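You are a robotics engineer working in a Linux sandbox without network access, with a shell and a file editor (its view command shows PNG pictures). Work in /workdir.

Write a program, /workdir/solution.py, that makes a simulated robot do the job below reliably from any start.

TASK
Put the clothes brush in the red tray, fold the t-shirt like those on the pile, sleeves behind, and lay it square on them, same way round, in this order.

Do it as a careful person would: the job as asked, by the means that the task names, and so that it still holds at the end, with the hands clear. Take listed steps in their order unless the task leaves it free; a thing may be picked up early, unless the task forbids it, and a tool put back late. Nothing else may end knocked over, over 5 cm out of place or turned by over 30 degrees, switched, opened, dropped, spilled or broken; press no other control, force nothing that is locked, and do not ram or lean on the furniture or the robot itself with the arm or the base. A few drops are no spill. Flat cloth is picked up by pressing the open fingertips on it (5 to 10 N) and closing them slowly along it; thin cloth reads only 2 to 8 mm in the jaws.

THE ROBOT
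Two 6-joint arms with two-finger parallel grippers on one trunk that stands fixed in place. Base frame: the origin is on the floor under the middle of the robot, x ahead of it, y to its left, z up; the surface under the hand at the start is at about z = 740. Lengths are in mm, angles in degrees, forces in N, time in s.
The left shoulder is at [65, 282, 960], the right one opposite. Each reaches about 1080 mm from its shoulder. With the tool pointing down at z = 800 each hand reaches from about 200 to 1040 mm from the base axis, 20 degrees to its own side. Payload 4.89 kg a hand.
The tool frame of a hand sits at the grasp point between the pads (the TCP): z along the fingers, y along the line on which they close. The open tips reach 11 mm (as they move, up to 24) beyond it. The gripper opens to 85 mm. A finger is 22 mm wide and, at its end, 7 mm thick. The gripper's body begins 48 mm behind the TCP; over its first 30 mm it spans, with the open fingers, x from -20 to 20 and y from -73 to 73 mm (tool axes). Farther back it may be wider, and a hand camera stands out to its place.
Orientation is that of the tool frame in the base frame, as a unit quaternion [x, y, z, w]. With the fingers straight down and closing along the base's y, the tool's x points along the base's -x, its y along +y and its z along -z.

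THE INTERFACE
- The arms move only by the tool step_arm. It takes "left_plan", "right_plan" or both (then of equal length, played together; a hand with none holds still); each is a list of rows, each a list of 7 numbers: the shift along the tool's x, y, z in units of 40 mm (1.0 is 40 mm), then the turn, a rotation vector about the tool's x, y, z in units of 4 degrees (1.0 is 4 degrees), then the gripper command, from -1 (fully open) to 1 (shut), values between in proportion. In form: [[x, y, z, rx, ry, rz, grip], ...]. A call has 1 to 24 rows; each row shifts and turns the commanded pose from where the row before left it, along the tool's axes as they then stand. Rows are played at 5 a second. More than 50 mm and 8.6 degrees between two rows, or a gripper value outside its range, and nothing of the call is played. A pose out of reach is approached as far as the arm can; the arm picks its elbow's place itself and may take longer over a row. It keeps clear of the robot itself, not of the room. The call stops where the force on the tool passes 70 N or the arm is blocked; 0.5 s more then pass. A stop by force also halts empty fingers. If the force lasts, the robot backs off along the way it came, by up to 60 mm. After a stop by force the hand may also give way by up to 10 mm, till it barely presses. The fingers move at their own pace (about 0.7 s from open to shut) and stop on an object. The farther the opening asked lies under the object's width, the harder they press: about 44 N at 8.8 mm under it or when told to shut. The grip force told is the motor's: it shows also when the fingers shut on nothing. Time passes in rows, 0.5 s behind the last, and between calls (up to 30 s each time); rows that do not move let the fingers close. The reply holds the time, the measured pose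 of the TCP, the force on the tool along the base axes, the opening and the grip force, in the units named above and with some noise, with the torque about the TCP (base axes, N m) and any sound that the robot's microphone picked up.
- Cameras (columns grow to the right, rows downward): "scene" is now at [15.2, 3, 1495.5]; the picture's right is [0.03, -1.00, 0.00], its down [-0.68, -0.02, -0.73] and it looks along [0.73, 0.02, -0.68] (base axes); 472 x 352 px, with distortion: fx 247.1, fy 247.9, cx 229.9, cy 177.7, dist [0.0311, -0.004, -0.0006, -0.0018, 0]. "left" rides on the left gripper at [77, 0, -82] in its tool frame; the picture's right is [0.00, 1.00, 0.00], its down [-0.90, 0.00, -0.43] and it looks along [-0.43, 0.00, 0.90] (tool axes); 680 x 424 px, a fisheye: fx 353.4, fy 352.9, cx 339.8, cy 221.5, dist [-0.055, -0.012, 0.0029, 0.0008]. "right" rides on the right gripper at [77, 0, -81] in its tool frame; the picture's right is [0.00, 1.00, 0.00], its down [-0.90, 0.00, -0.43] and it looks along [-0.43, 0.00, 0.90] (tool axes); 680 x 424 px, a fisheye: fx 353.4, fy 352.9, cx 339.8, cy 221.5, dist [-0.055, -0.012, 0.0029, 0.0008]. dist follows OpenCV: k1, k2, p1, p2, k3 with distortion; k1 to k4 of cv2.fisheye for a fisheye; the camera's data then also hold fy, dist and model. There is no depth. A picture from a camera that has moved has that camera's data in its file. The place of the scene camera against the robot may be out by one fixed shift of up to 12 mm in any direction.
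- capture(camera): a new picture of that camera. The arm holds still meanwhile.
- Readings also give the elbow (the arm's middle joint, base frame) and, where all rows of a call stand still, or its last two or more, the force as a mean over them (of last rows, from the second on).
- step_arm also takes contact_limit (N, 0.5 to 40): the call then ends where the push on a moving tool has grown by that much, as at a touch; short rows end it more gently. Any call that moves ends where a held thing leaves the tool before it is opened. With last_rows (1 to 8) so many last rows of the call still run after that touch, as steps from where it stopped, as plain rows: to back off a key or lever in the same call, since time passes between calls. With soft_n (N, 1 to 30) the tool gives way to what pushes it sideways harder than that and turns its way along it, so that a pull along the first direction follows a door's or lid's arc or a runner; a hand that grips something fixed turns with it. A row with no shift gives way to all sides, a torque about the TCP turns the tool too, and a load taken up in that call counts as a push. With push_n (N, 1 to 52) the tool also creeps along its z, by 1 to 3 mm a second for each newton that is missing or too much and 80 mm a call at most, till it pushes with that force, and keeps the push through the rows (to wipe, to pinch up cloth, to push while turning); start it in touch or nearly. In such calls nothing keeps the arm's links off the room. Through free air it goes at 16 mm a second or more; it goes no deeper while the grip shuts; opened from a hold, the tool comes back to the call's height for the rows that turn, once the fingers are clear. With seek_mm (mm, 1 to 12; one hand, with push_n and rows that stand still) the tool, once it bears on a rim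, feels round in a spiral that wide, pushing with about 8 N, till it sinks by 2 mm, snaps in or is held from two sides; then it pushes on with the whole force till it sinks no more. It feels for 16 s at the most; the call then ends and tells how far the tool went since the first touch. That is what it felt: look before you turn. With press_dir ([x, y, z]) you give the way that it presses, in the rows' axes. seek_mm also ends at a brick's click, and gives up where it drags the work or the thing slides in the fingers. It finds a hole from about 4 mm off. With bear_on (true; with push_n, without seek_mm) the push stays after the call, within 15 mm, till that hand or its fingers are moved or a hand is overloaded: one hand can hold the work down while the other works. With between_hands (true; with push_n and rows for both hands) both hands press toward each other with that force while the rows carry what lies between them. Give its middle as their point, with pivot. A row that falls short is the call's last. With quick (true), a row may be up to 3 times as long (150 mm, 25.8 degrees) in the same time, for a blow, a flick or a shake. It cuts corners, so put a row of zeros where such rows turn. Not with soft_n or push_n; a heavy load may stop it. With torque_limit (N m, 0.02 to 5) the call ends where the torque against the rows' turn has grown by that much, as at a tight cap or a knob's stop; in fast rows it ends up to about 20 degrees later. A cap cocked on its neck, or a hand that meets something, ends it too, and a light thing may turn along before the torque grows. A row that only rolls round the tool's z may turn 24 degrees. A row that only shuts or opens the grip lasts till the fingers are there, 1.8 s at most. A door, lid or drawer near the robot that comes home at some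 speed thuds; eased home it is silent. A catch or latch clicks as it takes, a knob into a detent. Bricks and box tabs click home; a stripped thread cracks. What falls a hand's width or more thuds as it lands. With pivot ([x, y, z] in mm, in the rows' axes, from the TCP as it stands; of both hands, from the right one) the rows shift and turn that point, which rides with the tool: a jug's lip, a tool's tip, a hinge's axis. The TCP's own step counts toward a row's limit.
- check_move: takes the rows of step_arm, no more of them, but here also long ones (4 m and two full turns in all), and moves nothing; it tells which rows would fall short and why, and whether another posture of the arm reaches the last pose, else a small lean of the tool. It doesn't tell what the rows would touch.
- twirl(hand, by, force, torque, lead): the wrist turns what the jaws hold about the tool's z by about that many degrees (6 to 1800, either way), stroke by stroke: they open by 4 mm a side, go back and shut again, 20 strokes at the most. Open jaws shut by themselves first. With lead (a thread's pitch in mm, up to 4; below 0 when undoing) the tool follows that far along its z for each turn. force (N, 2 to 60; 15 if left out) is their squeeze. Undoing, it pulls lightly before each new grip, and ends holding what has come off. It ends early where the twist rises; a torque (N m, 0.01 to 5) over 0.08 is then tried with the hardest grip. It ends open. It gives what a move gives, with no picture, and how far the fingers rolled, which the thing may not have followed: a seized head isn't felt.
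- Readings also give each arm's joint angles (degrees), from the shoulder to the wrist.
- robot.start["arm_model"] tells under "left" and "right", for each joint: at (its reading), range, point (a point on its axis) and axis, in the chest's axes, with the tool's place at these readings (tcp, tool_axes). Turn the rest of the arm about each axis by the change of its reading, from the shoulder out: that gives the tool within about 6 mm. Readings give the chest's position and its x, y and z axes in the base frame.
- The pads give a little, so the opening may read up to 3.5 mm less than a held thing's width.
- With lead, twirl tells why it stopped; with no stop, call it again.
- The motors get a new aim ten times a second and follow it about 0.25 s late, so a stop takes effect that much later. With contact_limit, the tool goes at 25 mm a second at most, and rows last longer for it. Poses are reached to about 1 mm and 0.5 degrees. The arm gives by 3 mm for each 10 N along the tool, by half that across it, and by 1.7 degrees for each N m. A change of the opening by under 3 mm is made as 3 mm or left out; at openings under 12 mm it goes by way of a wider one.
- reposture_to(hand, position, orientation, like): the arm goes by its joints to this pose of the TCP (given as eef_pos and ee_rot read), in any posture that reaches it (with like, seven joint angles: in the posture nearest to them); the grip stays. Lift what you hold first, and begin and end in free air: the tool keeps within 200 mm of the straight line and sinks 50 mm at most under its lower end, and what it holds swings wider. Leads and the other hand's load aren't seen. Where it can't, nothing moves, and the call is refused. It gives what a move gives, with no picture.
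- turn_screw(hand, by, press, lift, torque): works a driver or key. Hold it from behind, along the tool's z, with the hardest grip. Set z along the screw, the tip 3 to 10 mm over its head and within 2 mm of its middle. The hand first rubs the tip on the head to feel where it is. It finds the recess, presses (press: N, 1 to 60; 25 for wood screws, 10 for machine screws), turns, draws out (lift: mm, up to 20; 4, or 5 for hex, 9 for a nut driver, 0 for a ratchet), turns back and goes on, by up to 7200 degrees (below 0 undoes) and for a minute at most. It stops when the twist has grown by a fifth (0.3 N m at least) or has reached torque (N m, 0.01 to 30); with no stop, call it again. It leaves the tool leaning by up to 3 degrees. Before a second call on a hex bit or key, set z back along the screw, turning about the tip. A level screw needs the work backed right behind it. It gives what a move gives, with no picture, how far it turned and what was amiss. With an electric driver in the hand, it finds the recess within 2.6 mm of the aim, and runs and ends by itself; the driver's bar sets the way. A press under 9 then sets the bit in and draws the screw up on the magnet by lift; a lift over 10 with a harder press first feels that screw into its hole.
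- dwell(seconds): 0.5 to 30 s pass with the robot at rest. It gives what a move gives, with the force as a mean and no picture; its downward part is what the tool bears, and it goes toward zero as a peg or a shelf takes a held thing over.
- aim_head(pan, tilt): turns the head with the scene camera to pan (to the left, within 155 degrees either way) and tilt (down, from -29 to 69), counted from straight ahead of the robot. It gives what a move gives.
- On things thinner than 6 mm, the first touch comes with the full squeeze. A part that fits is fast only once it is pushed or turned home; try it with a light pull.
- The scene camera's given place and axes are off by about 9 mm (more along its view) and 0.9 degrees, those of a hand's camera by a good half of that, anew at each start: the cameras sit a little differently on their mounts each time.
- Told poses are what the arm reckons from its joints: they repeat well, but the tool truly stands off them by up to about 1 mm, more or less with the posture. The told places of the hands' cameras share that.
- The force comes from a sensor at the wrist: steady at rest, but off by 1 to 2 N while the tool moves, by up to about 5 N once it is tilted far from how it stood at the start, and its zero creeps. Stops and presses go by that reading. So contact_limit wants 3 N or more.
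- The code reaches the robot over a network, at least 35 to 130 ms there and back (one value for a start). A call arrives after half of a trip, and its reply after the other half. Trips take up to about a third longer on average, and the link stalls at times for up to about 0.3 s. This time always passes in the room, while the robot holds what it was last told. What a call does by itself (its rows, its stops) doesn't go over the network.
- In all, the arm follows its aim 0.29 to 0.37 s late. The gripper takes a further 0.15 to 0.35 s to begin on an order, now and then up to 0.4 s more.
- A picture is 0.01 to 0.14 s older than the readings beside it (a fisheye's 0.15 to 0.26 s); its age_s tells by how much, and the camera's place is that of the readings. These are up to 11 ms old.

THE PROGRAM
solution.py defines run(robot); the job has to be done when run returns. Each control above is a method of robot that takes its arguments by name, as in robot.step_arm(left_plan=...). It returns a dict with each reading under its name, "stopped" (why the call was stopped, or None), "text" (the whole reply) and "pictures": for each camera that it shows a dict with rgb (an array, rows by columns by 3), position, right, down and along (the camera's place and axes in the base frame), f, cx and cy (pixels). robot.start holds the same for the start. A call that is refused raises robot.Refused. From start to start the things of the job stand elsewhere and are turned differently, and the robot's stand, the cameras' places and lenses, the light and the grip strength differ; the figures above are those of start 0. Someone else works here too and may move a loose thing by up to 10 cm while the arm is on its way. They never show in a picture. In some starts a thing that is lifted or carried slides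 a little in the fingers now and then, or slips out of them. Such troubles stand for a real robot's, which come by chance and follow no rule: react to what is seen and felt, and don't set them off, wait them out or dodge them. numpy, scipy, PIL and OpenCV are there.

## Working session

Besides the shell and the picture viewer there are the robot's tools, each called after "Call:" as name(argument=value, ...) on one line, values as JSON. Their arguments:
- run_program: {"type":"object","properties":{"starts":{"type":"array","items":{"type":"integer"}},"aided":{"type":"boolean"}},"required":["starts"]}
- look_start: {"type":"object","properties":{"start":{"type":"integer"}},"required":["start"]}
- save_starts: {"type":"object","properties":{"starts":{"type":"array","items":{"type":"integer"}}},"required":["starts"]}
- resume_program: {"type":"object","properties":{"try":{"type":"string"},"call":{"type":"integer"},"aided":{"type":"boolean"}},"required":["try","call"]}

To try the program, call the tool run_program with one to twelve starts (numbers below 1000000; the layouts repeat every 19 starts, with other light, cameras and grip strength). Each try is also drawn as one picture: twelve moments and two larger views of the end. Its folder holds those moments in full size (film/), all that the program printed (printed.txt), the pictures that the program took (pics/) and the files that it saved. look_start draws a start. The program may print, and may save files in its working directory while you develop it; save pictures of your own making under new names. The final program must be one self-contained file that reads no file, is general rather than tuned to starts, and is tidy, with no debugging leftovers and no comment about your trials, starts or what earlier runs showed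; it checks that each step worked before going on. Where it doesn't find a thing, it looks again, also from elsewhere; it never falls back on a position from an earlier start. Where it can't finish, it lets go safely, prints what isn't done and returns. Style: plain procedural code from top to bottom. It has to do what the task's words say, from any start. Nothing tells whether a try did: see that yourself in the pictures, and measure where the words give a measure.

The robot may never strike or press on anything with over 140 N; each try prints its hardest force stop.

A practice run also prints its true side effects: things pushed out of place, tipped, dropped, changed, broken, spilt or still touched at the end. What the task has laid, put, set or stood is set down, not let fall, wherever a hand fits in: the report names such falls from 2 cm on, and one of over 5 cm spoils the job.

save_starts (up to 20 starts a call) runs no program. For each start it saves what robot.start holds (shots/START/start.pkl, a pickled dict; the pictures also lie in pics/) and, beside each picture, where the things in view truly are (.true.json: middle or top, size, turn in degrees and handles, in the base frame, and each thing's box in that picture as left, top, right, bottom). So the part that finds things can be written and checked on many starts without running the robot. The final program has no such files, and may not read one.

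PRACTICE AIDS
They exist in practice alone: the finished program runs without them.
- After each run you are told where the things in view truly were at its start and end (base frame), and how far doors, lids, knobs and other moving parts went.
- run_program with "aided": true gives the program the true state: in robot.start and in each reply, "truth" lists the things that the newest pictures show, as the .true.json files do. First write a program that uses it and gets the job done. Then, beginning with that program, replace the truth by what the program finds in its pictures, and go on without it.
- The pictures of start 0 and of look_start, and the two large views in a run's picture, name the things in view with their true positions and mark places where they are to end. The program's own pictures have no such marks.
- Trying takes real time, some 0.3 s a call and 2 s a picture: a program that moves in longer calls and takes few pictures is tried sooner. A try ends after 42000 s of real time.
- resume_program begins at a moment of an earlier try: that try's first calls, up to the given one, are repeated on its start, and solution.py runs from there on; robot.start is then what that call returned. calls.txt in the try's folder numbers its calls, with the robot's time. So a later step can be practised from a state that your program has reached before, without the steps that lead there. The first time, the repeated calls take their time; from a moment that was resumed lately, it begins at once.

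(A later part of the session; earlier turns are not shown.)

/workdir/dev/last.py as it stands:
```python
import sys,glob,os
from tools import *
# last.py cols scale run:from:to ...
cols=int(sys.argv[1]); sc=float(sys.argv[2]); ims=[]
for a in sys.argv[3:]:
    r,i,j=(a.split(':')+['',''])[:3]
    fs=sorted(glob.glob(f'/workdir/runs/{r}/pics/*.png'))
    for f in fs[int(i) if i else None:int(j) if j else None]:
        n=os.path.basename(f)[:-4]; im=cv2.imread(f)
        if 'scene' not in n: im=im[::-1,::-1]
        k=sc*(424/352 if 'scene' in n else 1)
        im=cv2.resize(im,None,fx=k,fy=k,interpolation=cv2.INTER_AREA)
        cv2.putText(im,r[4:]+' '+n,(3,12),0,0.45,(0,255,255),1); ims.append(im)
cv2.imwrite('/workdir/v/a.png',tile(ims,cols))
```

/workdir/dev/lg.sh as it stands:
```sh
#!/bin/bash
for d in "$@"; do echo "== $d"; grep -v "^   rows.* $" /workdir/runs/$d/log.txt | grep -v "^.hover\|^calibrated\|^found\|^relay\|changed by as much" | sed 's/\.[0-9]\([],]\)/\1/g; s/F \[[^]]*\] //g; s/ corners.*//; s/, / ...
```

```bash
cd /workdir/dev; ./lg.sh 016_start4 016_start8 | grep -v "^brush\|^tray"
```

```text
== 016_start4
STEP survey clock 0.0 real 0
STEP take_side clock 93.3 real 94
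  truth tip  [[855,-122,743],[829,-18,742],[973,-109,752],[788,-97,741]] neck [879,81,744] open 0.12 top 884.0
  pinch {'right': (array([778.,-21.,744.]),-13)}
[pinched in 4] clock 102.2 | l [562,518,1079] o 85.3 | r [778,-20,786] o 6.1 
  truth hang  [[774,228,1222],[703,247,1216],[687,135,1211],[816,199,1234]] neck [792,116,1289] open 0.09 top 1586.0
  hang [ 740.  127. 1190.] 410
  truth tip  [[780,21,742],[729,59,754],[660,-27,741],[851,-42,741]] neck [756,-136,744] open 0.19 top 891.0
  pinch {'left': (array([739., 30.,744.]),-78)}
[pinched in 3] clock 116.0 | l [740,29,766] o 4.1 | r [758,-307,891] o 4.1 
SPAN 359
  truth diagonal  [[716,147,1003],[662,384,1374],[630,28,987],[737,50,1003]] neck [685,-30,1069] open 0.13 top 1382.0
  low [670.  41. 947.] 458
  truth laid  [[768,181,742],[989,378,866],[700,16,744],[798,30,741]] neck [838,-45,742] open 0.31 top 866.0
  match [ 730.4   109.1  -201.49   -0.04] rms 4.0 others [7]
  truth tip  [[768,181,742],[989,378,866],[700,16,744],[798,30,741]] neck [838,-45,742] open 0.31 top 866.0
  pinch {'right': (array([719., 37.,744.]),5)}
[pinched in 3] clock 131.2 | l [989,370,870] o 3.5 | r [718,36,763] o 5.2 
  truth hang  [[767,194,835],[630,144,1079],[743,138,1554],[714,137,921]] neck [646,119,1264] open 0.07 top 1588.0
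  hang [740. 191. 877.] 723
  truth tip  [[837,138,742],[696,-94,760],[765,-638,869],[735,37,764]] neck [698,-285,781] open 0.3 top 888.0
  pinch {'left': (array([837.,107.,744.]),-89)}
[pinched in 7] clock 150.2 | l [837,104,766] o 5.2 | r [764,-617,887] o 4.3 
SPAN 736
  truth diagonal  [[673,601,1359],[646,298,1061],[663,-186,1360],[659,322,885]] neck [650,-23,1044] open 0.14 top 1380.0
  low [670. 330. 881.] 524
  truth laid  [[1002,597,855],[834,286,748],[952,-179,751],[672,320,742]] neck [824,-26,742] open 0.47 top 866.0
  match [ 804.58  -40.94 -136.74   -0.  ] rms 1.0 others [3,5,5]
  pinch {'right': (array([734.,160.,740.]),58)}
[pinched in 8] clock 171.2 | l [989,563,871] o 5.2 | r [734,160,765] o 5.2 
STEP take_fold_line clock 171.2 real 1560
  tightened 449 to 601
  truth sideways  [[610,617,1361],[603,578,927],[636,43,814],[591,77,1224]] neck [609,-74,1175] open 0.09 top 1374.0
  match [649.35 584.46 -87.52  -0.  ] rms 1.0 others [3,4]
  truth flat  [[1018,611,745],[650,586,742],[594,45,683],[943,82,748]] neck [911,-67,742] open 0.83 top 764.0
  match [908.48 -87.87 -87.32   0.  ] rms 1.0 others [3,5]
  hem from collar [-684. -227.] from hem [683. 230.]
  print share 0.273
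  pinch {'left': (array([741.,562.,740.]),-88),'right': (array([765.,-34.,740.]),92)}
[pinched in 8] clock 197.8 | l [741,563,766] o 4.3 | r [765,-33,765] o 3.2 
STEP fold_sides clock 197.8 real 1843
  tightened 558 to 637
  truth line  [[706,619,987],[680,616,1278],[676,75,1164],[730,97,882]] neck [705,-51,1225] open 0.08 top 1370.0
  truth turn  [[868,659,742],[945,653,938],[930,107,821],[736,143,741]] neck [968,-11,885] open 0.32 top 1028.0
  truth down  [[819,661,742],[723,653,742],[840,109,745],[703,155,741]] neck [787,-16,742] open 0.51 top 763.0
STEP measure_strip clock 212.1 real 2002
  truth strip  [[819,661,742],[729,652,742],[838,113,745],[700,160,741]] neck [783,-11,742] open 0.51 top 764.0
  dots [2,1,0,-1,-2] [778. 176. 749.] pitch 27.4 error 7.2
  strip [767.7 -30.6 -90] length 695.0 widths [252. 255. 261. 258. 264. 261. 270. 270. 270. 267.] edges [-131.  133.] chest (array([-207.,   9.]),np.f
STEP fetch_pile clock 214.2 real 2014
  pile [ 826.63491803 -401.12640007   -3.05749955] [([831,-401,769],-2.0),([826,-395,750],-5.0)]
[dragged] clock 222.6 | l [697,300,1170] o 85.3 | r [741,-204,780] o 86.7 
  pile [ 726.80602081 -213.31766925   -1.81807334] [([735,-214,769],-1.0),([729,-208,750],-4.0)]
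STEP lay_on_pile clock 225.0 real 2025
  pinch {'left': (array([885.,338.,740.]),0),'right': (array([655.,339.,740.]),0)}
[pinched in 8] clock 236.9 | l [887,338,768] o 8.1 | r [653,341,768] o 8.1 
  truth package  [[945,-129,842],[925,-355,836],[948,-271,873],[949,-199,891]] neck [967,-193,833] open 0.08 top 1175.0
[laid] clock 251.4 | l [558,-91,811] o 7.5 | r [551,-325,812] o 7.2 
STEP check_stack clock 254.6 real 2376
  truth stack  [[884,-127,784],[873,-362,773],[847,-276,786],[819,-205,784]] neck [898,-204,781] open 0.33 top 816.0
  dots [2,1,0,-1,-2] [ 710. -208.  790.] pitch 27.3 error 5.9
  stack [ 726.8 -213.3   -1] chest (array([-17.,  5.]),np.float64(-3.0))
STEP return_pile clock 258.3 real 2380
  pile [ 835.94091706 -396.92693444   -0.2590483 ] [([821,-397,769],-1.0),([817,-396,750],-2.0)]
STEP return_tray clock 270.1 real 2451
  truth end  [[970,-311,784],[958,-546,772],[932,-460,786],[904,-389,784]] neck [983,-389,781] open 0.32 top 816.0
== 016_start8
STEP survey clock 0.0 real 0
STEP take_side clock 75.7 real 76
  truth tip  [[885,82,743],[911,-22,742],[767,69,752],[952,57,741]] neck [861,-121,744] open 0.12 top 884.0
  pinch {'right': (array([775., 39.,744.]),-20)}
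[pinched in 3] clock 83.3 | l [559,520,1080] o 84.8 | r [775,38,767] o 6.1 
  truth hang  [[798,256,856],[712,165,1075],[748,147,1546],[703,201,959]] neck [763,267,1314] open 0.06 top 1590.0
  hang [740. 195. 910.] 690
  truth tip  [[887,116,755],[731,-83,765],[751,-606,861],[688,21,752]] neck [648,-334,742] open 0.38 top 889.0
  pinch {'left': (array([901., 88.,744.]),-115)}
[pinched in 3] clock 95.4 | l [901,88,766] o 5.1 | r [761,-588,888] o 5.8 
SPAN 701
  truth diagonal  [[639,585,1355],[622,299,1056],[656,-165,1348],[638,312,906]] neck [624,-24,1082] open 0.16 top 1385.0
  low [670. 322. 877.] 528
  truth laid  [[974,579,849],[846,294,753],[1002,-180,745],[706,310,750]] neck [865,-29,742] open 0.41 top 881.0
  match [ 846.56  -44.49 -137.35   -0.01] rms 2.2 others [3,4]
  pinch {'right': (array([778.,157.,740.]),61)}
[pinched in 4] clock 110.5 | l [989,545,870] o 4.8 | r [777,157,766] o 3.8 
STEP take_fold_line clock 110.5 real 693
  tightened 414 to 582
  truth sideways  [[582,608,1363],[610,583,1015],[636,69,828],[576,82,1225]] neck [599,-61,1183] open 0.11 top 1391.0
  match [ 751.03  584.28 -100.79   -0.06] rms 3.6 others [7,7,8]
  truth flat  [[1012,597,742],[786,560,742],[598,64,693],[942,80,751]] neck [915,-64,742] open 0.76 top 776.0
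  match [911.61 -84.69 -90.18   0.03] rms 1.3 others [3,4]
  hem from collar [-668. -163.] from hem [627. 283.]
  print share 0.267
  pinch {'left': (array([834.,542.,740.]),-96),'right': (array([771.,-23.,740.]),84)}
[pinched in 4] clock 131.7 | l [835,542,766] o 3.2 | r [771,-22,766] o 3.2 
STEP fold_sides clock 131.7 real 991
  tightened 546 to 629
  truth line  [[711,618,986],[691,616,1275],[678,75,1163],[724,97,882]] neck [707,-48,1223] open 0.09 top 1370.0
  truth turn  [[873,653,742],[957,650,934],[935,106,818],[730,134,741]] neck [977,-7,879] open 0.33 top 1026.0
  truth down  [[815,655,742],[709,649,752],[837,104,745],[696,140,741]] neck [785,-19,742] open 0.51 top 764.0
STEP measure_strip clock 145.8 real 1246
  truth strip  [[814,655,742],[714,646,751],[836,106,745],[693,142,741]] neck [784,-16,742] open 0.5 top 765.0
  dots [2,1,0,-1,-2] [773. 172. 749.] pitch 27.0 error 6.6
  strip [762.9 -33.  -90] length 688.0 widths [249. 252. 252. 255. 261. 261. 264. 264. 270. 267.] edges [-129.  132.] chest (array([-205.,   8.]),np.f
STEP fetch_pile clock 147.9 real 1262
  pile [ 858.52821223 -339.74308408   -0.2194397 ] [([863,-339,769],1.0),([857,-333,750],-2.0)]
[dragged] clock 155.5 | l [698,299,1169] o 85.1 | r [742,-198,781] o 86.4 
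  pile [ 731.62868234 -207.8365029     0.93743057] [([738,-208,769],2.0),([732,-203,750],-1.0)]
STEP lay_on_pile clock 158.2 real 1273
  pinch {'left': (array([882.,335.,740.]),-1),'right': (array([655.,337.,740.]),-1)}
[pinched in 8] clock 171.8 | l [882,335,768] o 6.4 | r [650,337,768] o 7.0 
  truth package  [[943,-101,834],[938,-330,834],[947,-239,864],[953,-187,887]] neck [958,-160,824] open 0.09 top 1168.0
[laid] clock 185.9 | l [558,-94,812] o 4.8 | r [562,-326,813] o 4.8 
STEP check_stack clock 189.4 real 1742
  truth stack  [[886,-87,784],[882,-348,771],[842,-244,787],[848,-179,785]] neck [909,-169,781] open 0.32 top 815.0
  dots [2,1,0,-1,-2] [ 722. -189.  790.] pitch 27.2 error 6.6
  stack [ 731.6 -207.8    0] chest (array([-10., 19.]),np.float64(-1.0))
STEP return_pile clock 193.0 real 1746
  pile [ 866.74109082 -329.20736467    1.21139934] [([852,-339,769],2.0),([847,-332,750],0.0)]
STEP return_tray clock 204.7 real 1825
  truth end  [[999,-216,784],[997,-478,770],[957,-374,787],[962,-310,784]] neck [1023,-299,781] open 0.32 top 815.0
```

```bash
cd /workdir/dev; ls ../runs/016_start8/pics/*.png | tail -22 | xargs -n1 basename | tr '\n' ' '; python3 last.py 3 0.75 016_start8:-19:-4
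```

```text
069_left.png 071_right.png 077_scene.png 079_left.png 085_scene.png 089_right.png 096_scene.png 100_left.png 101_right.png 107_scene.png 109_scene.png 111_scene.png 114_left.png 116_right.png 122_right.png 130_scene.png 136_right.png 138_right.png 143_right.png 146_left.png 154_left.png 156_scene.png 
```

View /workdir/v/a.png

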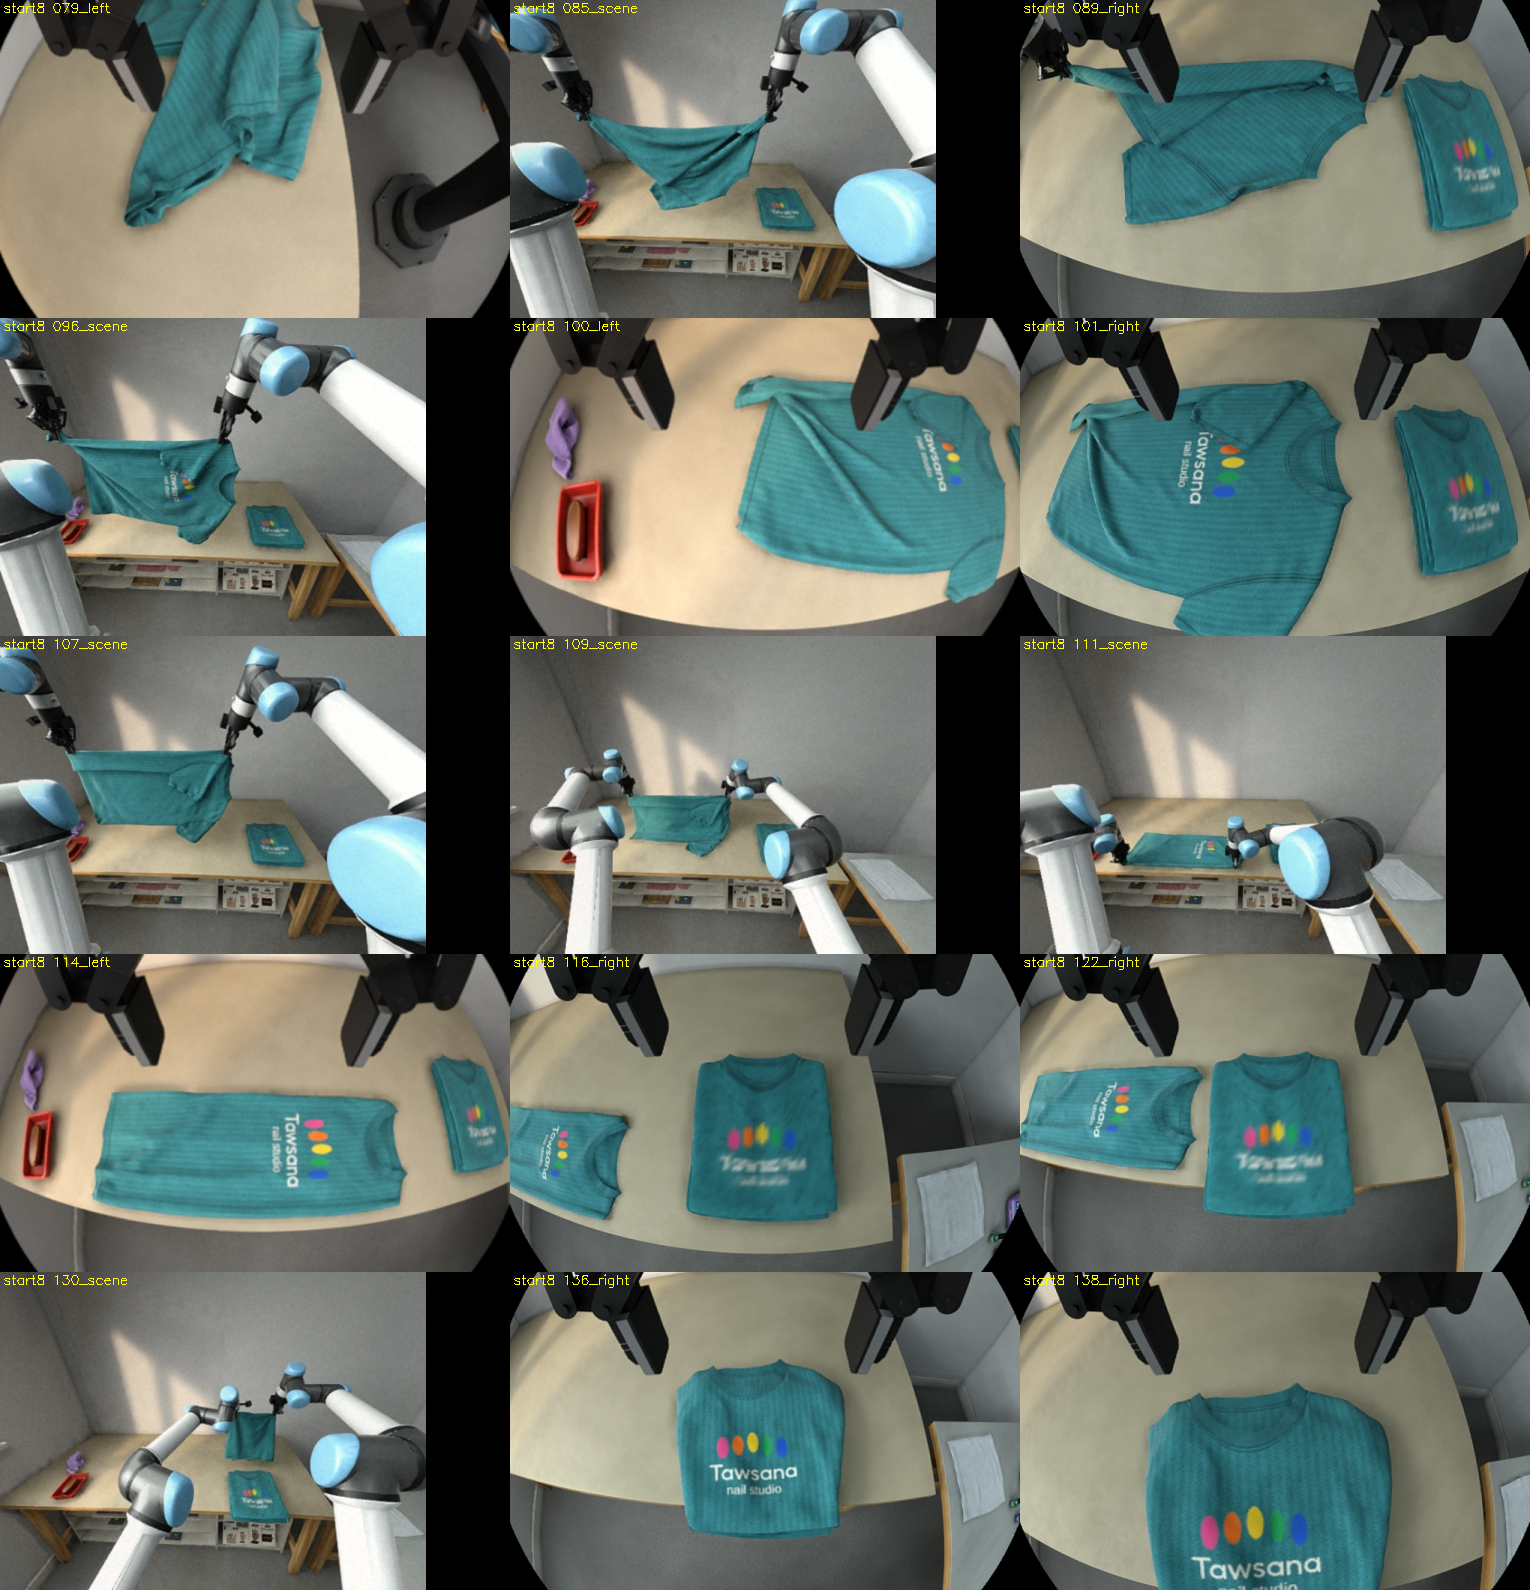

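```bash
cd /workdir/dev && ./lg.sh 016_start1 016_start2 016_start6 016_start10 2>&1 | cut -c1-260 | tail -250
```

```text
== 016_start1
STEP survey clock 0.0 real 0
brush [ 908. -325.    7.] 779.0 {'name': 'clothes brush','centre': [908,-324,795],'size': [40,120,32],'yaw': -82,'tilt': 0,'foot_top_z': [779,811]}
brush [693. 201.  30.] 740.0 {'name': 'clothes brush','centre': [691,200,756],'size': [40,120,32],'yaw': -60,'tilt': 0,'foot_top_z': [740,772]}
tray [741. 880.  10.] True
STEP take_side clock 81.5 real 87
  truth tip  [[855,-122,743],[829,-18,742],[972,-109,752],[788,-97,741]] neck [879,81,744] open 0.12 top 884.0
  pinch {'right': (array([778.,-21.,744.]),-13)}
[pinched in 3] clock 90.0 | l [560,520,1081] o 84.8 | r [779,-19,786] o 6.5 
  truth hang  [[778,234,1226],[687,224,1210],[686,130,1213],[831,180,1234]] neck [775,106,1291] open 0.09 top 1590.0
  hang [ 740.  147. 1206.] 394
  truth tip  [[778,27,741],[697,72,742],[660,-32,741],[868,-44,741]] neck [748,-121,744] open 0.2 top 886.0
  pinch {'left': (array([715., 42.,744.]),-78)}
[pinched in 8] clock 106.5 | l [716,40,767] o 4.8 | r [766,-286,885] o 4.8 
SPAN 351
  truth diagonal  [[683,159,1002],[649,411,1346],[629,17,999],[727,15,1005]] neck [683,-51,1083] open 0.13 top 1382.0
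  low [670.  20. 980.] 425
  truth laid  [[726,191,742],[982,407,838],[685,29,743],[759,15,741]] neck [810,-38,742] open 0.34 top 858.0
  match [ 738.94   86.14 -165.5    -0.05] rms 6.2 others [6]
  truth tip  [[726,191,742],[982,407,838],[685,29,743],[759,15,741]] neck [810,-38,742] open 0.34 top 858.0
  pinch {'right': (array([706., 41.,744.]),-13)}
[pinched in 4] clock 123.0 | l [990,369,869] o 4.5 | r [706,42,766] o 4.8 
  truth hang  [[764,180,840],[702,230,1067],[749,142,1554],[792,102,932]] neck [662,156,1269] open 0.08 top 1586.0
  hang [740. 158. 889.] 711
  truth tip  [[719,115,751],[681,-174,742],[765,-626,861],[755,7,741]] neck [761,-272,781] open 0.27 top 882.0
  pinch {'left': (array([739., 84.,744.]),-70)}
[pinched in 3] clock 136.3 | l [740,84,766] o 7.5 | r [761,-607,887] o 4.5 
SPAN 702
  truth diagonal  [[663,589,1375],[624,320,1083],[669,-169,1353],[681,356,910]] neck [678,5,1033] open 0.15 top 1384.0
  low [670. 329. 935.] 470
  truth laid  [[993,584,867],[811,316,756],[1018,-162,745],[674,360,741]] neck [766,6,742] open 0.53 top 876.0
  match [ 749.76   -9.91 -141.25   -0.03] rms 1.1 others [4,4,4]
  pinch {'right': (array([695.,196.,740.]),50)}
[pinched in 8] clock 157.4 | l [990,543,871] o 7.5 | r [694,195,766] o 5.2 
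STEP take_fold_line clock 157.4 real 1488
  tightened 432 to 574
  truth sideways  [[601,612,1374],[615,448,1091],[637,106,823],[586,100,1231]] neck [622,-47,1176] open 0.12 top 1385.0
  match [538.43 127.13 -44.61   0.15] rms 4.8 others [5]
  truth flat  [[1022,577,742],[852,456,759],[587,104,699],[957,98,746]] neck [911,-53,742] open 0.65 top 789.0
  match [906.86 -72.93 -93.12   0.06] rms 2.2 others [3,3,5]
[TROUBLE the shirt doesn't lie flat] clock 172.2 | l [752,531,1069] o 85.2 | r [762,43,1070] o 84.8 
  truth trouble  [[1022,577,742],[852,456,759],[587,104,699],[957,98,746]] neck [911,-53,742] open 0.65 top 789.0
== 016_start2
STEP survey clock 0.0 real 0
brush [ 913. -308.    9.] 779.0 {'name': 'clothes brush','centre': [912,-307,795],'size': [40,120,32],'yaw': -80,'tilt': 0,'foot_top_z': [779,811]}
brush [689. 201.  31.] 740.0 {'name': 'clothes brush','centre': [688,201,756],'size': [40,120,32],'yaw': -59,'tilt': 0,'foot_top_z': [740,772]}
tray [738. 881.  11.] True
STEP take_side clock 81.7 real 82
  truth tip  [[885,82,743],[911,-23,742],[767,68,752],[952,57,741]] neck [861,-121,744] open 0.12 top 884.0
  pinch {'right': (array([775., 36.,744.]),-18)}
[pinched in 3] clock 91.2 | l [560,519,1079] o 85.1 | r [775,37,767] o 6.5 
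  truth hang  [[786,240,849],[732,141,1071],[744,149,1544],[699,127,957]] neck [664,246,1308] open 0.07 top 1587.0
  hang [740. 234. 910.] 690
  truth tip  [[795,130,742],[788,-88,764],[752,-605,861],[711,-16,754]] neck [664,-342,742] open 0.31 top 890.0
  pinch {'left': (array([801.,106.,744.]),-65)}
[pinched in 8] clock 109.5 | l [802,106,765] o 6.8 | r [760,-587,890] o 5.6 
SPAN 706
  truth diagonal  [[663,577,1369],[645,280,1037],[656,-169,1347],[654,298,905]] neck [640,-33,1078] open 0.12 top 1381.0
  low [670. 326. 914.] 491
  truth laid  [[996,573,864],[795,279,746],[996,-178,748],[665,302,750]] neck [819,-36,742] open 0.49 top 876.0
  match [ 803.02  -53.01 -137.01   -0.03] rms 1.9 others [3,4]
  pinch {'right': (array([733.,148.,740.]),57)}
[pinched in 3] clock 126.4 | l [993,547,873] o 4.9 | r [735,148,766] o 4.0 
STEP take_fold_line clock 126.4 real 915
  tightened 448 to 594
  truth sideways  [[602,610,1372],[568,509,1050],[637,73,828],[588,81,1229]] neck [623,-65,1183] open 0.13 top 1386.0
  match [813.87 559.13 -99.56  -0.21] rms 4.7 others [7,7]
  truth flat  [[1029,592,742],[808,551,744],[592,69,700],[954,89,752]] neck [925,-59,742] open 0.68 top 785.0
  match [921.61 -80.62 -89.62   0.01] rms 1.1 others [4]
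[TROUBLE the shirt doesn't lie flat] clock 140.5 | l [751,541,1068] o 85.1 | r [762,44,1070] o 85.1 
  truth trouble  [[1029,592,742],[808,551,744],[592,69,700],[954,89,752]] neck [925,-59,742] open 0.68 top 785.0
== 016_start6
STEP survey clock 0.0 real 0
brush [ 929. -322.    1.] 779.0 {'name': 'clothes brush','centre': [927,-321,795],'size': [40,120,32],'yaw': -88,'tilt': 0,'foot_top_z': [779,811]}
brush [690. 199.  30.] 740.0 {'name': 'clothes brush','centre': [689,199,756],'size': [40,120,32],'yaw': -60,'tilt': 0,'foot_top_z': [740,772]}
tray [744. 881.  10.] True
STEP take_side clock 77.6 real 79
  truth tip  [[885,82,743],[911,-22,742],[767,69,752],[952,57,741]] neck [861,-121,744] open 0.12 top 884.0
  pinch {'right': (array([775., 36.,744.]),-18)}
[pinched in 4] clock 86.5 | l [560,520,1079] o 85.2 | r [775,35,767] o 5.9 
  truth hang  [[723,286,859],[658,214,1084],[751,146,1546],[635,265,979]] neck [736,287,1324] open 0.07 top 1590.0
  hang [740. 289. 869.] 731
  truth tip  [[788,87,753],[741,-128,757],[754,-645,856],[712,-41,751]] neck [662,-389,742] open 0.29 top 883.0
  pinch {'left': (array([774., 65.,744.]),-80)}
[pinched in 4] clock 98.9 | l [775,64,766] o 6.5 | r [763,-625,885] o 5.6 
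SPAN 700
  truth diagonal  [[662,587,1374],[643,295,1051],[657,-167,1346],[665,324,921]] neck [643,-16,1081] open 0.15 top 1386.0
  low [670. 314. 936.] 469
  truth laid  [[995,586,867],[788,293,755],[1003,-157,741],[664,326,744]] neck [804,-19,742] open 0.49 top 879.0
  match [ 785.72  -35.07 -138.27    0.  ] rms 1.2 others [3,4,5]
  pinch {'right': (array([720.,168.,740.]),54)}
[pinched in 8] clock 118.4 | l [990,545,871] o 6.5 | r [721,168,766] o 5.6 
STEP take_fold_line clock 118.4 real 874
  tightened 439 to 558
  truth sideways  [[602,604,1372],[624,505,1054],[635,76,823],[578,98,1230]] neck [612,-49,1179] open 0.12 top 1386.0
  match [ 835.77  524.49 -103.7    -0.08] rms 6.1 others [7,7]
  truth flat  [[1027,583,747],[834,519,742],[593,70,698],[951,92,747]] neck [921,-57,742] open 0.63 top 784.0
  match [917.78 -78.62 -88.94  -0.  ] rms 1.0 others [4,4]
[TROUBLE the shirt doesn't lie flat] clock 131.9 | l [752,523,1069] o 85.2 | r [762,43,1070] o 84.9 
  truth trouble  [[1027,583,747],[834,519,742],[593,70,698],[951,92,747]] neck [921,-57,742] open 0.63 top 784.0
== 016_start10
STEP survey clock 0.0 real 0
brush [ 892. -305.   31.] 779.0 {'name': 'clothes brush','centre': [892,-305,795],'size': [40,120,32],'yaw': -58,'tilt': 0,'foot_top_z': [779,811]}
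[the brush isn't in the hand] clock 36.6 | l [790,437,1039] o 85.1 | r [891,-305,804] o 23.7 
brush [ 807. -318.   30.] 779.0 {'name': 'clothes brush','centre': [803,-320,795],'size': [40,120,32],'yaw': -58,'tilt': 0,'foot_top_z': [779,811]}
brush [688. 200.  31.] 740.0 {'name': 'clothes brush','centre': [686,198,756],'size': [40,120,32],'yaw': -59,'tilt': 0,'foot_top_z': [740,772]}
tray [742. 882.  10.] True
STEP take_side clock 87.3 real 92
  truth tip  [[855,-122,743],[829,-18,742],[972,-109,752],[788,-97,741]] neck [879,81,744] open 0.12 top 884.0
  pinch {'right': (array([778.,-20.,744.]),-17)}
[pinched in 3] clock 94.6 | l [561,520,1080] o 84.7 | r [779,-19,786] o 5.2 
  truth hang  [[775,228,1220],[681,164,1201],[709,136,1213],[827,151,1241]] neck [783,81,1295] open 0.09 top 1589.0
  hang [ 740.  179. 1209.] 391
  truth tip  [[793,12,742],[699,40,742],[686,-10,741],[836,-54,741]] neck [722,-140,743] open 0.18 top 886.0
  pinch {'left': (array([702., 36.,744.]),-74)}
[pinched in 4] clock 108.4 | l [701,34,768] o 3.3 | r [760,-287,890] o 4.4 
SPAN 349
  truth diagonal  [[685,168,1003],[667,408,1341],[607,36,1008],[739,-8,1016]] neck [657,-51,1083] open 0.13 top 1383.0
  low [670.  30. 964.] 441
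  truth laid  [[753,204,742],[1000,401,837],[711,38,750],[810,8,745]] neck [811,-35,743] open 0.33 top 865.0
  match [ 731.5   105.11 -194.51   -0.02] rms 5.6 others [5,7,7]
  truth tip  [[753,204,742],[1000,401,837],[711,38,750],[810,8,745]] neck [811,-35,743] open 0.33 top 865.0
  pinch {'right': (array([726., 29.,744.]),21)}
[pinched in 8] clock 128.4 | l [991,368,872] o 3.0 | r [726,28,763] o 5.5 
  truth hang  [[823,275,853],[704,283,1090],[733,141,1560],[746,225,917]] neck [673,253,1256] open 0.08 top 1588.0
  hang [740. 223. 952.] 648
  truth tip  [[859,115,742],[646,-39,742],[762,-556,877],[751,87,743]] neck [659,-225,742] open 0.28 top 886.0
  pinch {'left': (array([824., 98.,744.]),-98)}
[pinched in 8] clock 145.1 | l [825,99,766] o 7.8 | r [763,-546,887] o 4.1 
SPAN 660
  truth diagonal  [[663,556,1339],[620,340,1081],[663,-136,1368],[675,349,880]] neck [655,10,1029] open 0.14 top 1385.0
  low [670. 329. 915.] 490
  truth laid  [[988,551,831],[819,339,751],[959,-121,765],[665,353,741]] neck [773,5,742] open 0.53 top 875.0
  match [ 758.88  -12.96 -138.45   -0.01] rms 1.4 others [3,4]
  pinch {'right': (array([694.,190.,740.]),49)}
[pinched in 7] clock 165.6 | l [987,525,869] o 7.0 | r [694,189,766] o 7.0 
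STEP take_fold_line clock 165.6 real 1607
   rows 8 quick True took 1.9 miss 339 stopped in row 5 (right hand): the held thing left the tool; the commanded pose is now the measured one
[TROUBLE stopped in row 5 (right hand): the held thing left the tool; the commanded pose is now the measured one] clock 167.5 | l [779,522,1097] o 7.0
  truth trouble  [[774,547,1061],[737,423,795],[1009,91,762],[645,284,741]] neck [784,116,742] open 0.34 top 1103.0
```

```bash
cd /workdir/dev && wc -l base.py cam.py vis.py rig.py unf.py fold.py e8.py && cat base.py cam.py
```

```text
  208 base.py
   45 cam.py
  346 vis.py
  125 rig.py
  164 unf.py
  134 fold.py
   47 e8.py
 1069 total
import time
import numpy as np
import cv2
from scipy import ndimage, optimize
from scipy.spatial.transform import Rotation as Rot, Slerp

HANDS = ("left", "right")
SIDE = {"left": 1.0, "right": -1.0}
OTHER = {"left": "right", "right": "left"}
DOWN = np.array([[-1.0, 0, 0], [0, 1.0, 0], [0, 0, -1.0]])
X, Y, Z = np.eye(3)
OPEN, SHUT = -1.0, 1.0
S = {"mount": {}}


def vec(*a):
    return np.array(a, float)


def unit(v):
    v = np.asarray(v, float)
    return v / (np.linalg.norm(v) + 1e-12)


def rot(axis, deg):
    return Rot.from_rotvec(unit(axis) * np.radians(deg)).as_matrix()


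def heading(deg):
    return vec(np.cos(np.radians(deg)), np.sin(np.radians(deg)), 0)


def azimuth(v):
    return np.degrees(np.arctan2(v[1], v[0]))


def wrap(deg):
    return (deg + 180) % 360 - 180


def tool(az=0.0, tilt=0.0, spin=0.0):
    """Tool axes: leaning from straight down by tilt toward azimuth az; without spin the jaws close across that lean."""
    return rot(Z, az) @ rot(Y, -tilt) @ DOWN @ rot(Z, spin)


def gap(mm):
    """Gripper command for an opening."""
    return 1.0 - mm / 42.5


def arm_joints(h, p, R):
    """Joint angles for a tool pose and the reach that is left (mm, below zero when out of reach)."""
    s = SIDE[h]
    a = R[:, 2]
    w = np.asarray(p, float) - 242.0 * a - vec(60, 420 * s, 960)
    r = max(np.hypot(w[0], w[1]), 135.0)
    az = np.arctan2(w[1], w[0]) + s * np.arcsin(134.0 / r)
    out, n = vec(np.cos(az), np.sin(az), 0), vec(-np.sin(az), np.cos(az), 0)
    u = unit(np.cross(a, n))
    c = w - 100.0 * u
    d = np.hypot(c @ out, c[2])
    bend = np.arccos(np.clip((d * d - 425.0**2 - 392.0**2) / (2 * 425.0 * 392.0), -1, 1))
    lean = np.arctan2(c @ out, c[2]) - np.arctan2(392 * np.sin(bend), 425 + 392 * np.cos(bend))
    pitch = lean + bend + np.arctan2(u[2], u @ out)
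    roll = np.arccos(np.clip(-s * (a @ n), -1, 1))
    spin = -s * np.arctan2(u @ R[:, 1], -u @ R[:, 0])
    return np.degrees([-s * az, lean, bend, pitch, roll, spin]), 817.0 - d


def within(h, p, R, axis=None):
    """The pose with the tool leaning outward (about the axis, if given) as little as the arm needs to reach it."""
    across = np.cross((p - vec(60, 420 * SIDE[h], 0)) * vec(1, 1, 0), Z)
    axis = across if axis is None else axis * np.sign(axis @ across)
    leans = [rot(axis, a) @ R for a in range(0, 101, 2)]
    spare = np.array([arm_joints(h, p, Q)[1] for Q in leans])
    return p, leans[np.argmax(np.minimum(spare, 14.0))]


def note(reply):
    S["last"] = reply
    return reply


def pos(h):
    return np.array(S["last"][h + "_eef_pos"], float)


def ori(h):
    return Rot.from_quat(S["last"][h + "_ee_rot"]).as_matrix()


def span():
    return np.linalg.norm(pos("left") - pos("right"))


def opening(h):
    return S["last"][h + "_opening"]


def begin(robot):
    S["robot"] = robot
    note(robot.start)
    S["grip"] = {h: (OPEN if opening(h) > 80 else SHUT if robot.start[h + "_finger_force"] > 5 else gap(opening(h))) for h in HANDS}
    S["t0"] = time.time()


def rows_for(h, path):
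    p, R = pos(h), ori(h)
    rows = []
    for q, Q, g in path:
        d = R.T @ (np.asarray(q) - p) / 40.0
        w = np.degrees(Rot.from_matrix(R.T @ Q).as_rotvec()) / 4.0
        rows.append([float(x) for x in (*d, *w, np.clip(g, -1, 1))])
        p, R = np.asarray(q), Q
    return rows


class Trouble(Exception):
    """A step did not go as planned."""


def play(paths, **kw):
    n = len(next(iter(paths.values())))
    for i in range(0, n, 24):
        plans = {h + "_plan": rows_for(h, p[i:i + 24]) for h, p in paths.items()}
        rows = np.vstack(list(plans.values()))
        quick = np.linalg.norm(rows[:, :3], axis=1).max() > 1.24 or np.linalg.norm(rows[:, 3:6], axis=1).max() > 2.13
        t = S["last"]["clock"]
        r = note(S["robot"].step_arm(**plans, **kw, **({"quick": True} if quick else {})))
        ends = {h: p[min(i + 23, n - 1)] for h, p in paths.items()}
        S["grip"].update({h: end[2] for h, end in ends.items()})
        miss = max(np.linalg.norm(pos(h) - end[0]) for h, end in ends.items())
        print(f"   rows {min(24, n - i)} quick {quick} took {r['clock'] - t:.1f} miss {miss:.0f}", r["stopped"] or "")
        if kw and "left the tool" not in (r["stopped"] or ""):
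            return r
        if r["stopped"] or miss > 25:
            raise Trouble(r["stopped"] or "a hand fell short")
    return r


def reachable(h, p, R):
    """This pose, or one close to it that the arm reaches."""
    if arm_joints(h, p, R)[1] < 4:
        p, R = within(h, p, R)
        p = p + max(4 - arm_joints(h, p, R)[1], 0) * unit(vec(60, 420 * SIDE[h], 960) - p)
    return p, R


def between(a, b, t):
    return a[0] + (b[0] - a[0]) * t, Slerp([0, 1], Rot.from_matrix([a[1], b[1]]))(min(t, 1.0)).as_matrix()


def rows_needed(a, b, step):
    angle = np.degrees(Rot.from_matrix(a[1].T @ b[1]).magnitude())
    return max(np.linalg.norm(b[0] - a[0]) / step, angle / (0.17 * step), 0.5)


def plan(frames):
    """Rows for the hands through key frames: {"left": (p, R, grip), "right": ..., "rows": n or "step": mm a row}."""
    hands = [h for h in HANDS if any(h in f for f in frames)]
    now = {h: (pos(h), ori(h), S["grip"][h]) for h in hands}
    paths = {h: [now[h]] for h in hands}
    for f in frames:
        goal = {h: tuple(old if new is None else new for old, new in zip(now[h], tuple(f.get(h, ())) + (None,) * 3)) for h in hands}
        n = f.get("rows") or int(np.ceil(max(rows_needed(now[h], goal[h], f.get("step", 100.0)) for h in hands)))
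        for t in np.arange(1, n + 1) / n:
            row = {h: reachable(h, *between(now[h], goal[h], t)) if h in f else paths[h][-1][:2] for h in hands}
            parts = int(np.ceil(max(rows_needed(paths[h][-1], row[h], 145.0) for h in hands)))
            for h in hands:
                paths[h] += [(*between(paths[h][-1], row[h], (i + 1) / parts), goal[h][2]) for i in range(parts)]
        now = goal
    return {h: path[1:] for h, path in paths.items()}


def go(*frames, **kw):
    return play(plan([{"step": 40.0, **f} for f in frames] if kw else frames), **kw)


def look(cam):
    r = S["robot"].capture(camera=cam)
    S["shot"] = r
    pic = r["pictures"][cam]
    if cam in S["mount"]:
        pic["position"], turn = remount(pic, S["mount"][cam])
        for k in ("right", "down", "along"):
            pic[k] = turn @ pic[k]
    if cam in HANDS:
        pic["tool"] = (pos(cam), ori(cam), opening(cam) / 2)
        with open("tools.txt", "a") as f:
            f.write(f"{cam} {opening(cam)}\n")
    return pic


def truth(name="teal t-shirt"):
    for src in (S.get("shot", {}), S["last"], S["robot"].start):
        for t in src.get("truth") or []:
            if t["name"] == name:
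                return t


def say(tag=""):
    r = S["last"]
    print(f"[{tag}] real {time.time()-S['t0']:.0f} clock {r['clock']}", *(f"| {h[0]} {r[h+'_eef_pos']} F {r[h+'_wrist_force']} o {r[h+'_opening']}" for h in HANDS), r["stopped"] or "", flush=True)


def print(*a, **k):
    with open("log.txt", "a") as f:
        f.write(" ".join(str(x) for x in a) + "\n")


def project(pic, P, widest=1.15):
    d = np.asarray(P, float) - pic["position"]
    x, y, z = d @ pic["right"], d @ pic["down"], d @ pic["along"]
    k = pic["dist"]
    if pic["model"] == "fisheye":
        r = np.hypot(x, y) + 1e-9
        t = np.arctan2(r, z)
        s = t * (1 + k[0] * t**2 + k[1] * t**4 + k[2] * t**6 + k[3] * t**8) / r
        u, v = x * s, y * s
        seen = t < widest
    else:
        seen = (z > 1) & (np.hypot(x, y) < 1.9 * z)
        x, y = x / np.maximum(z, 1), y / np.maximum(z, 1)
        r2 = x * x + y * y
        s = 1 + k[0] * r2 + k[1] * r2**2 + k[4] * r2**3
        u = x * s + 2 * k[2] * x * y + k[3] * (r2 + 2 * x * x)
        v = y * s + k[2] * (r2 + 2 * y * y) + 2 * k[3] * x * y
    uv = np.stack([u * pic["f"] + pic["cx"], v * pic["fy"] + pic["cy"]], -1)
    return np.where(seen[..., None], uv, -1000.0)


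def rays(pic, uv):
    uv = np.asarray(uv, float)
    K = np.array([[pic["f"], 0, pic["cx"]], [0, pic["fy"], pic["cy"]], [0, 0, 1]])
    pts = uv.reshape(-1, 1, 2)
    if pic["model"] == "fisheye":
        n = cv2.fisheye.undistortPoints(pts, K, np.array(pic["dist"], float))
    else:
        n = cv2.undistortPoints(pts, K, np.array(pic["dist"], float))
    n = n.reshape(uv.shape)
    d = n[..., :1] * pic["right"] + n[..., 1:] * pic["down"] + pic["along"]
    return d / np.linalg.norm(d, axis=-1, keepdims=True)


def on_level(pic, uv, z):
    d = rays(pic, uv)
    return pic["position"] + d * ((z - pic["position"][2]) / d[..., 2:])


def remount(pic, error):
    """A camera's place, and the turn of its axes, when it sits off its mount by this shift and turn (its own axes)."""
    axes = np.column_stack([pic["right"], pic["down"], pic["along"]])
    return pic["position"] + axes @ error[:3], Rot.from_rotvec(axes @ np.radians(error[3:])).as_matrix()
```

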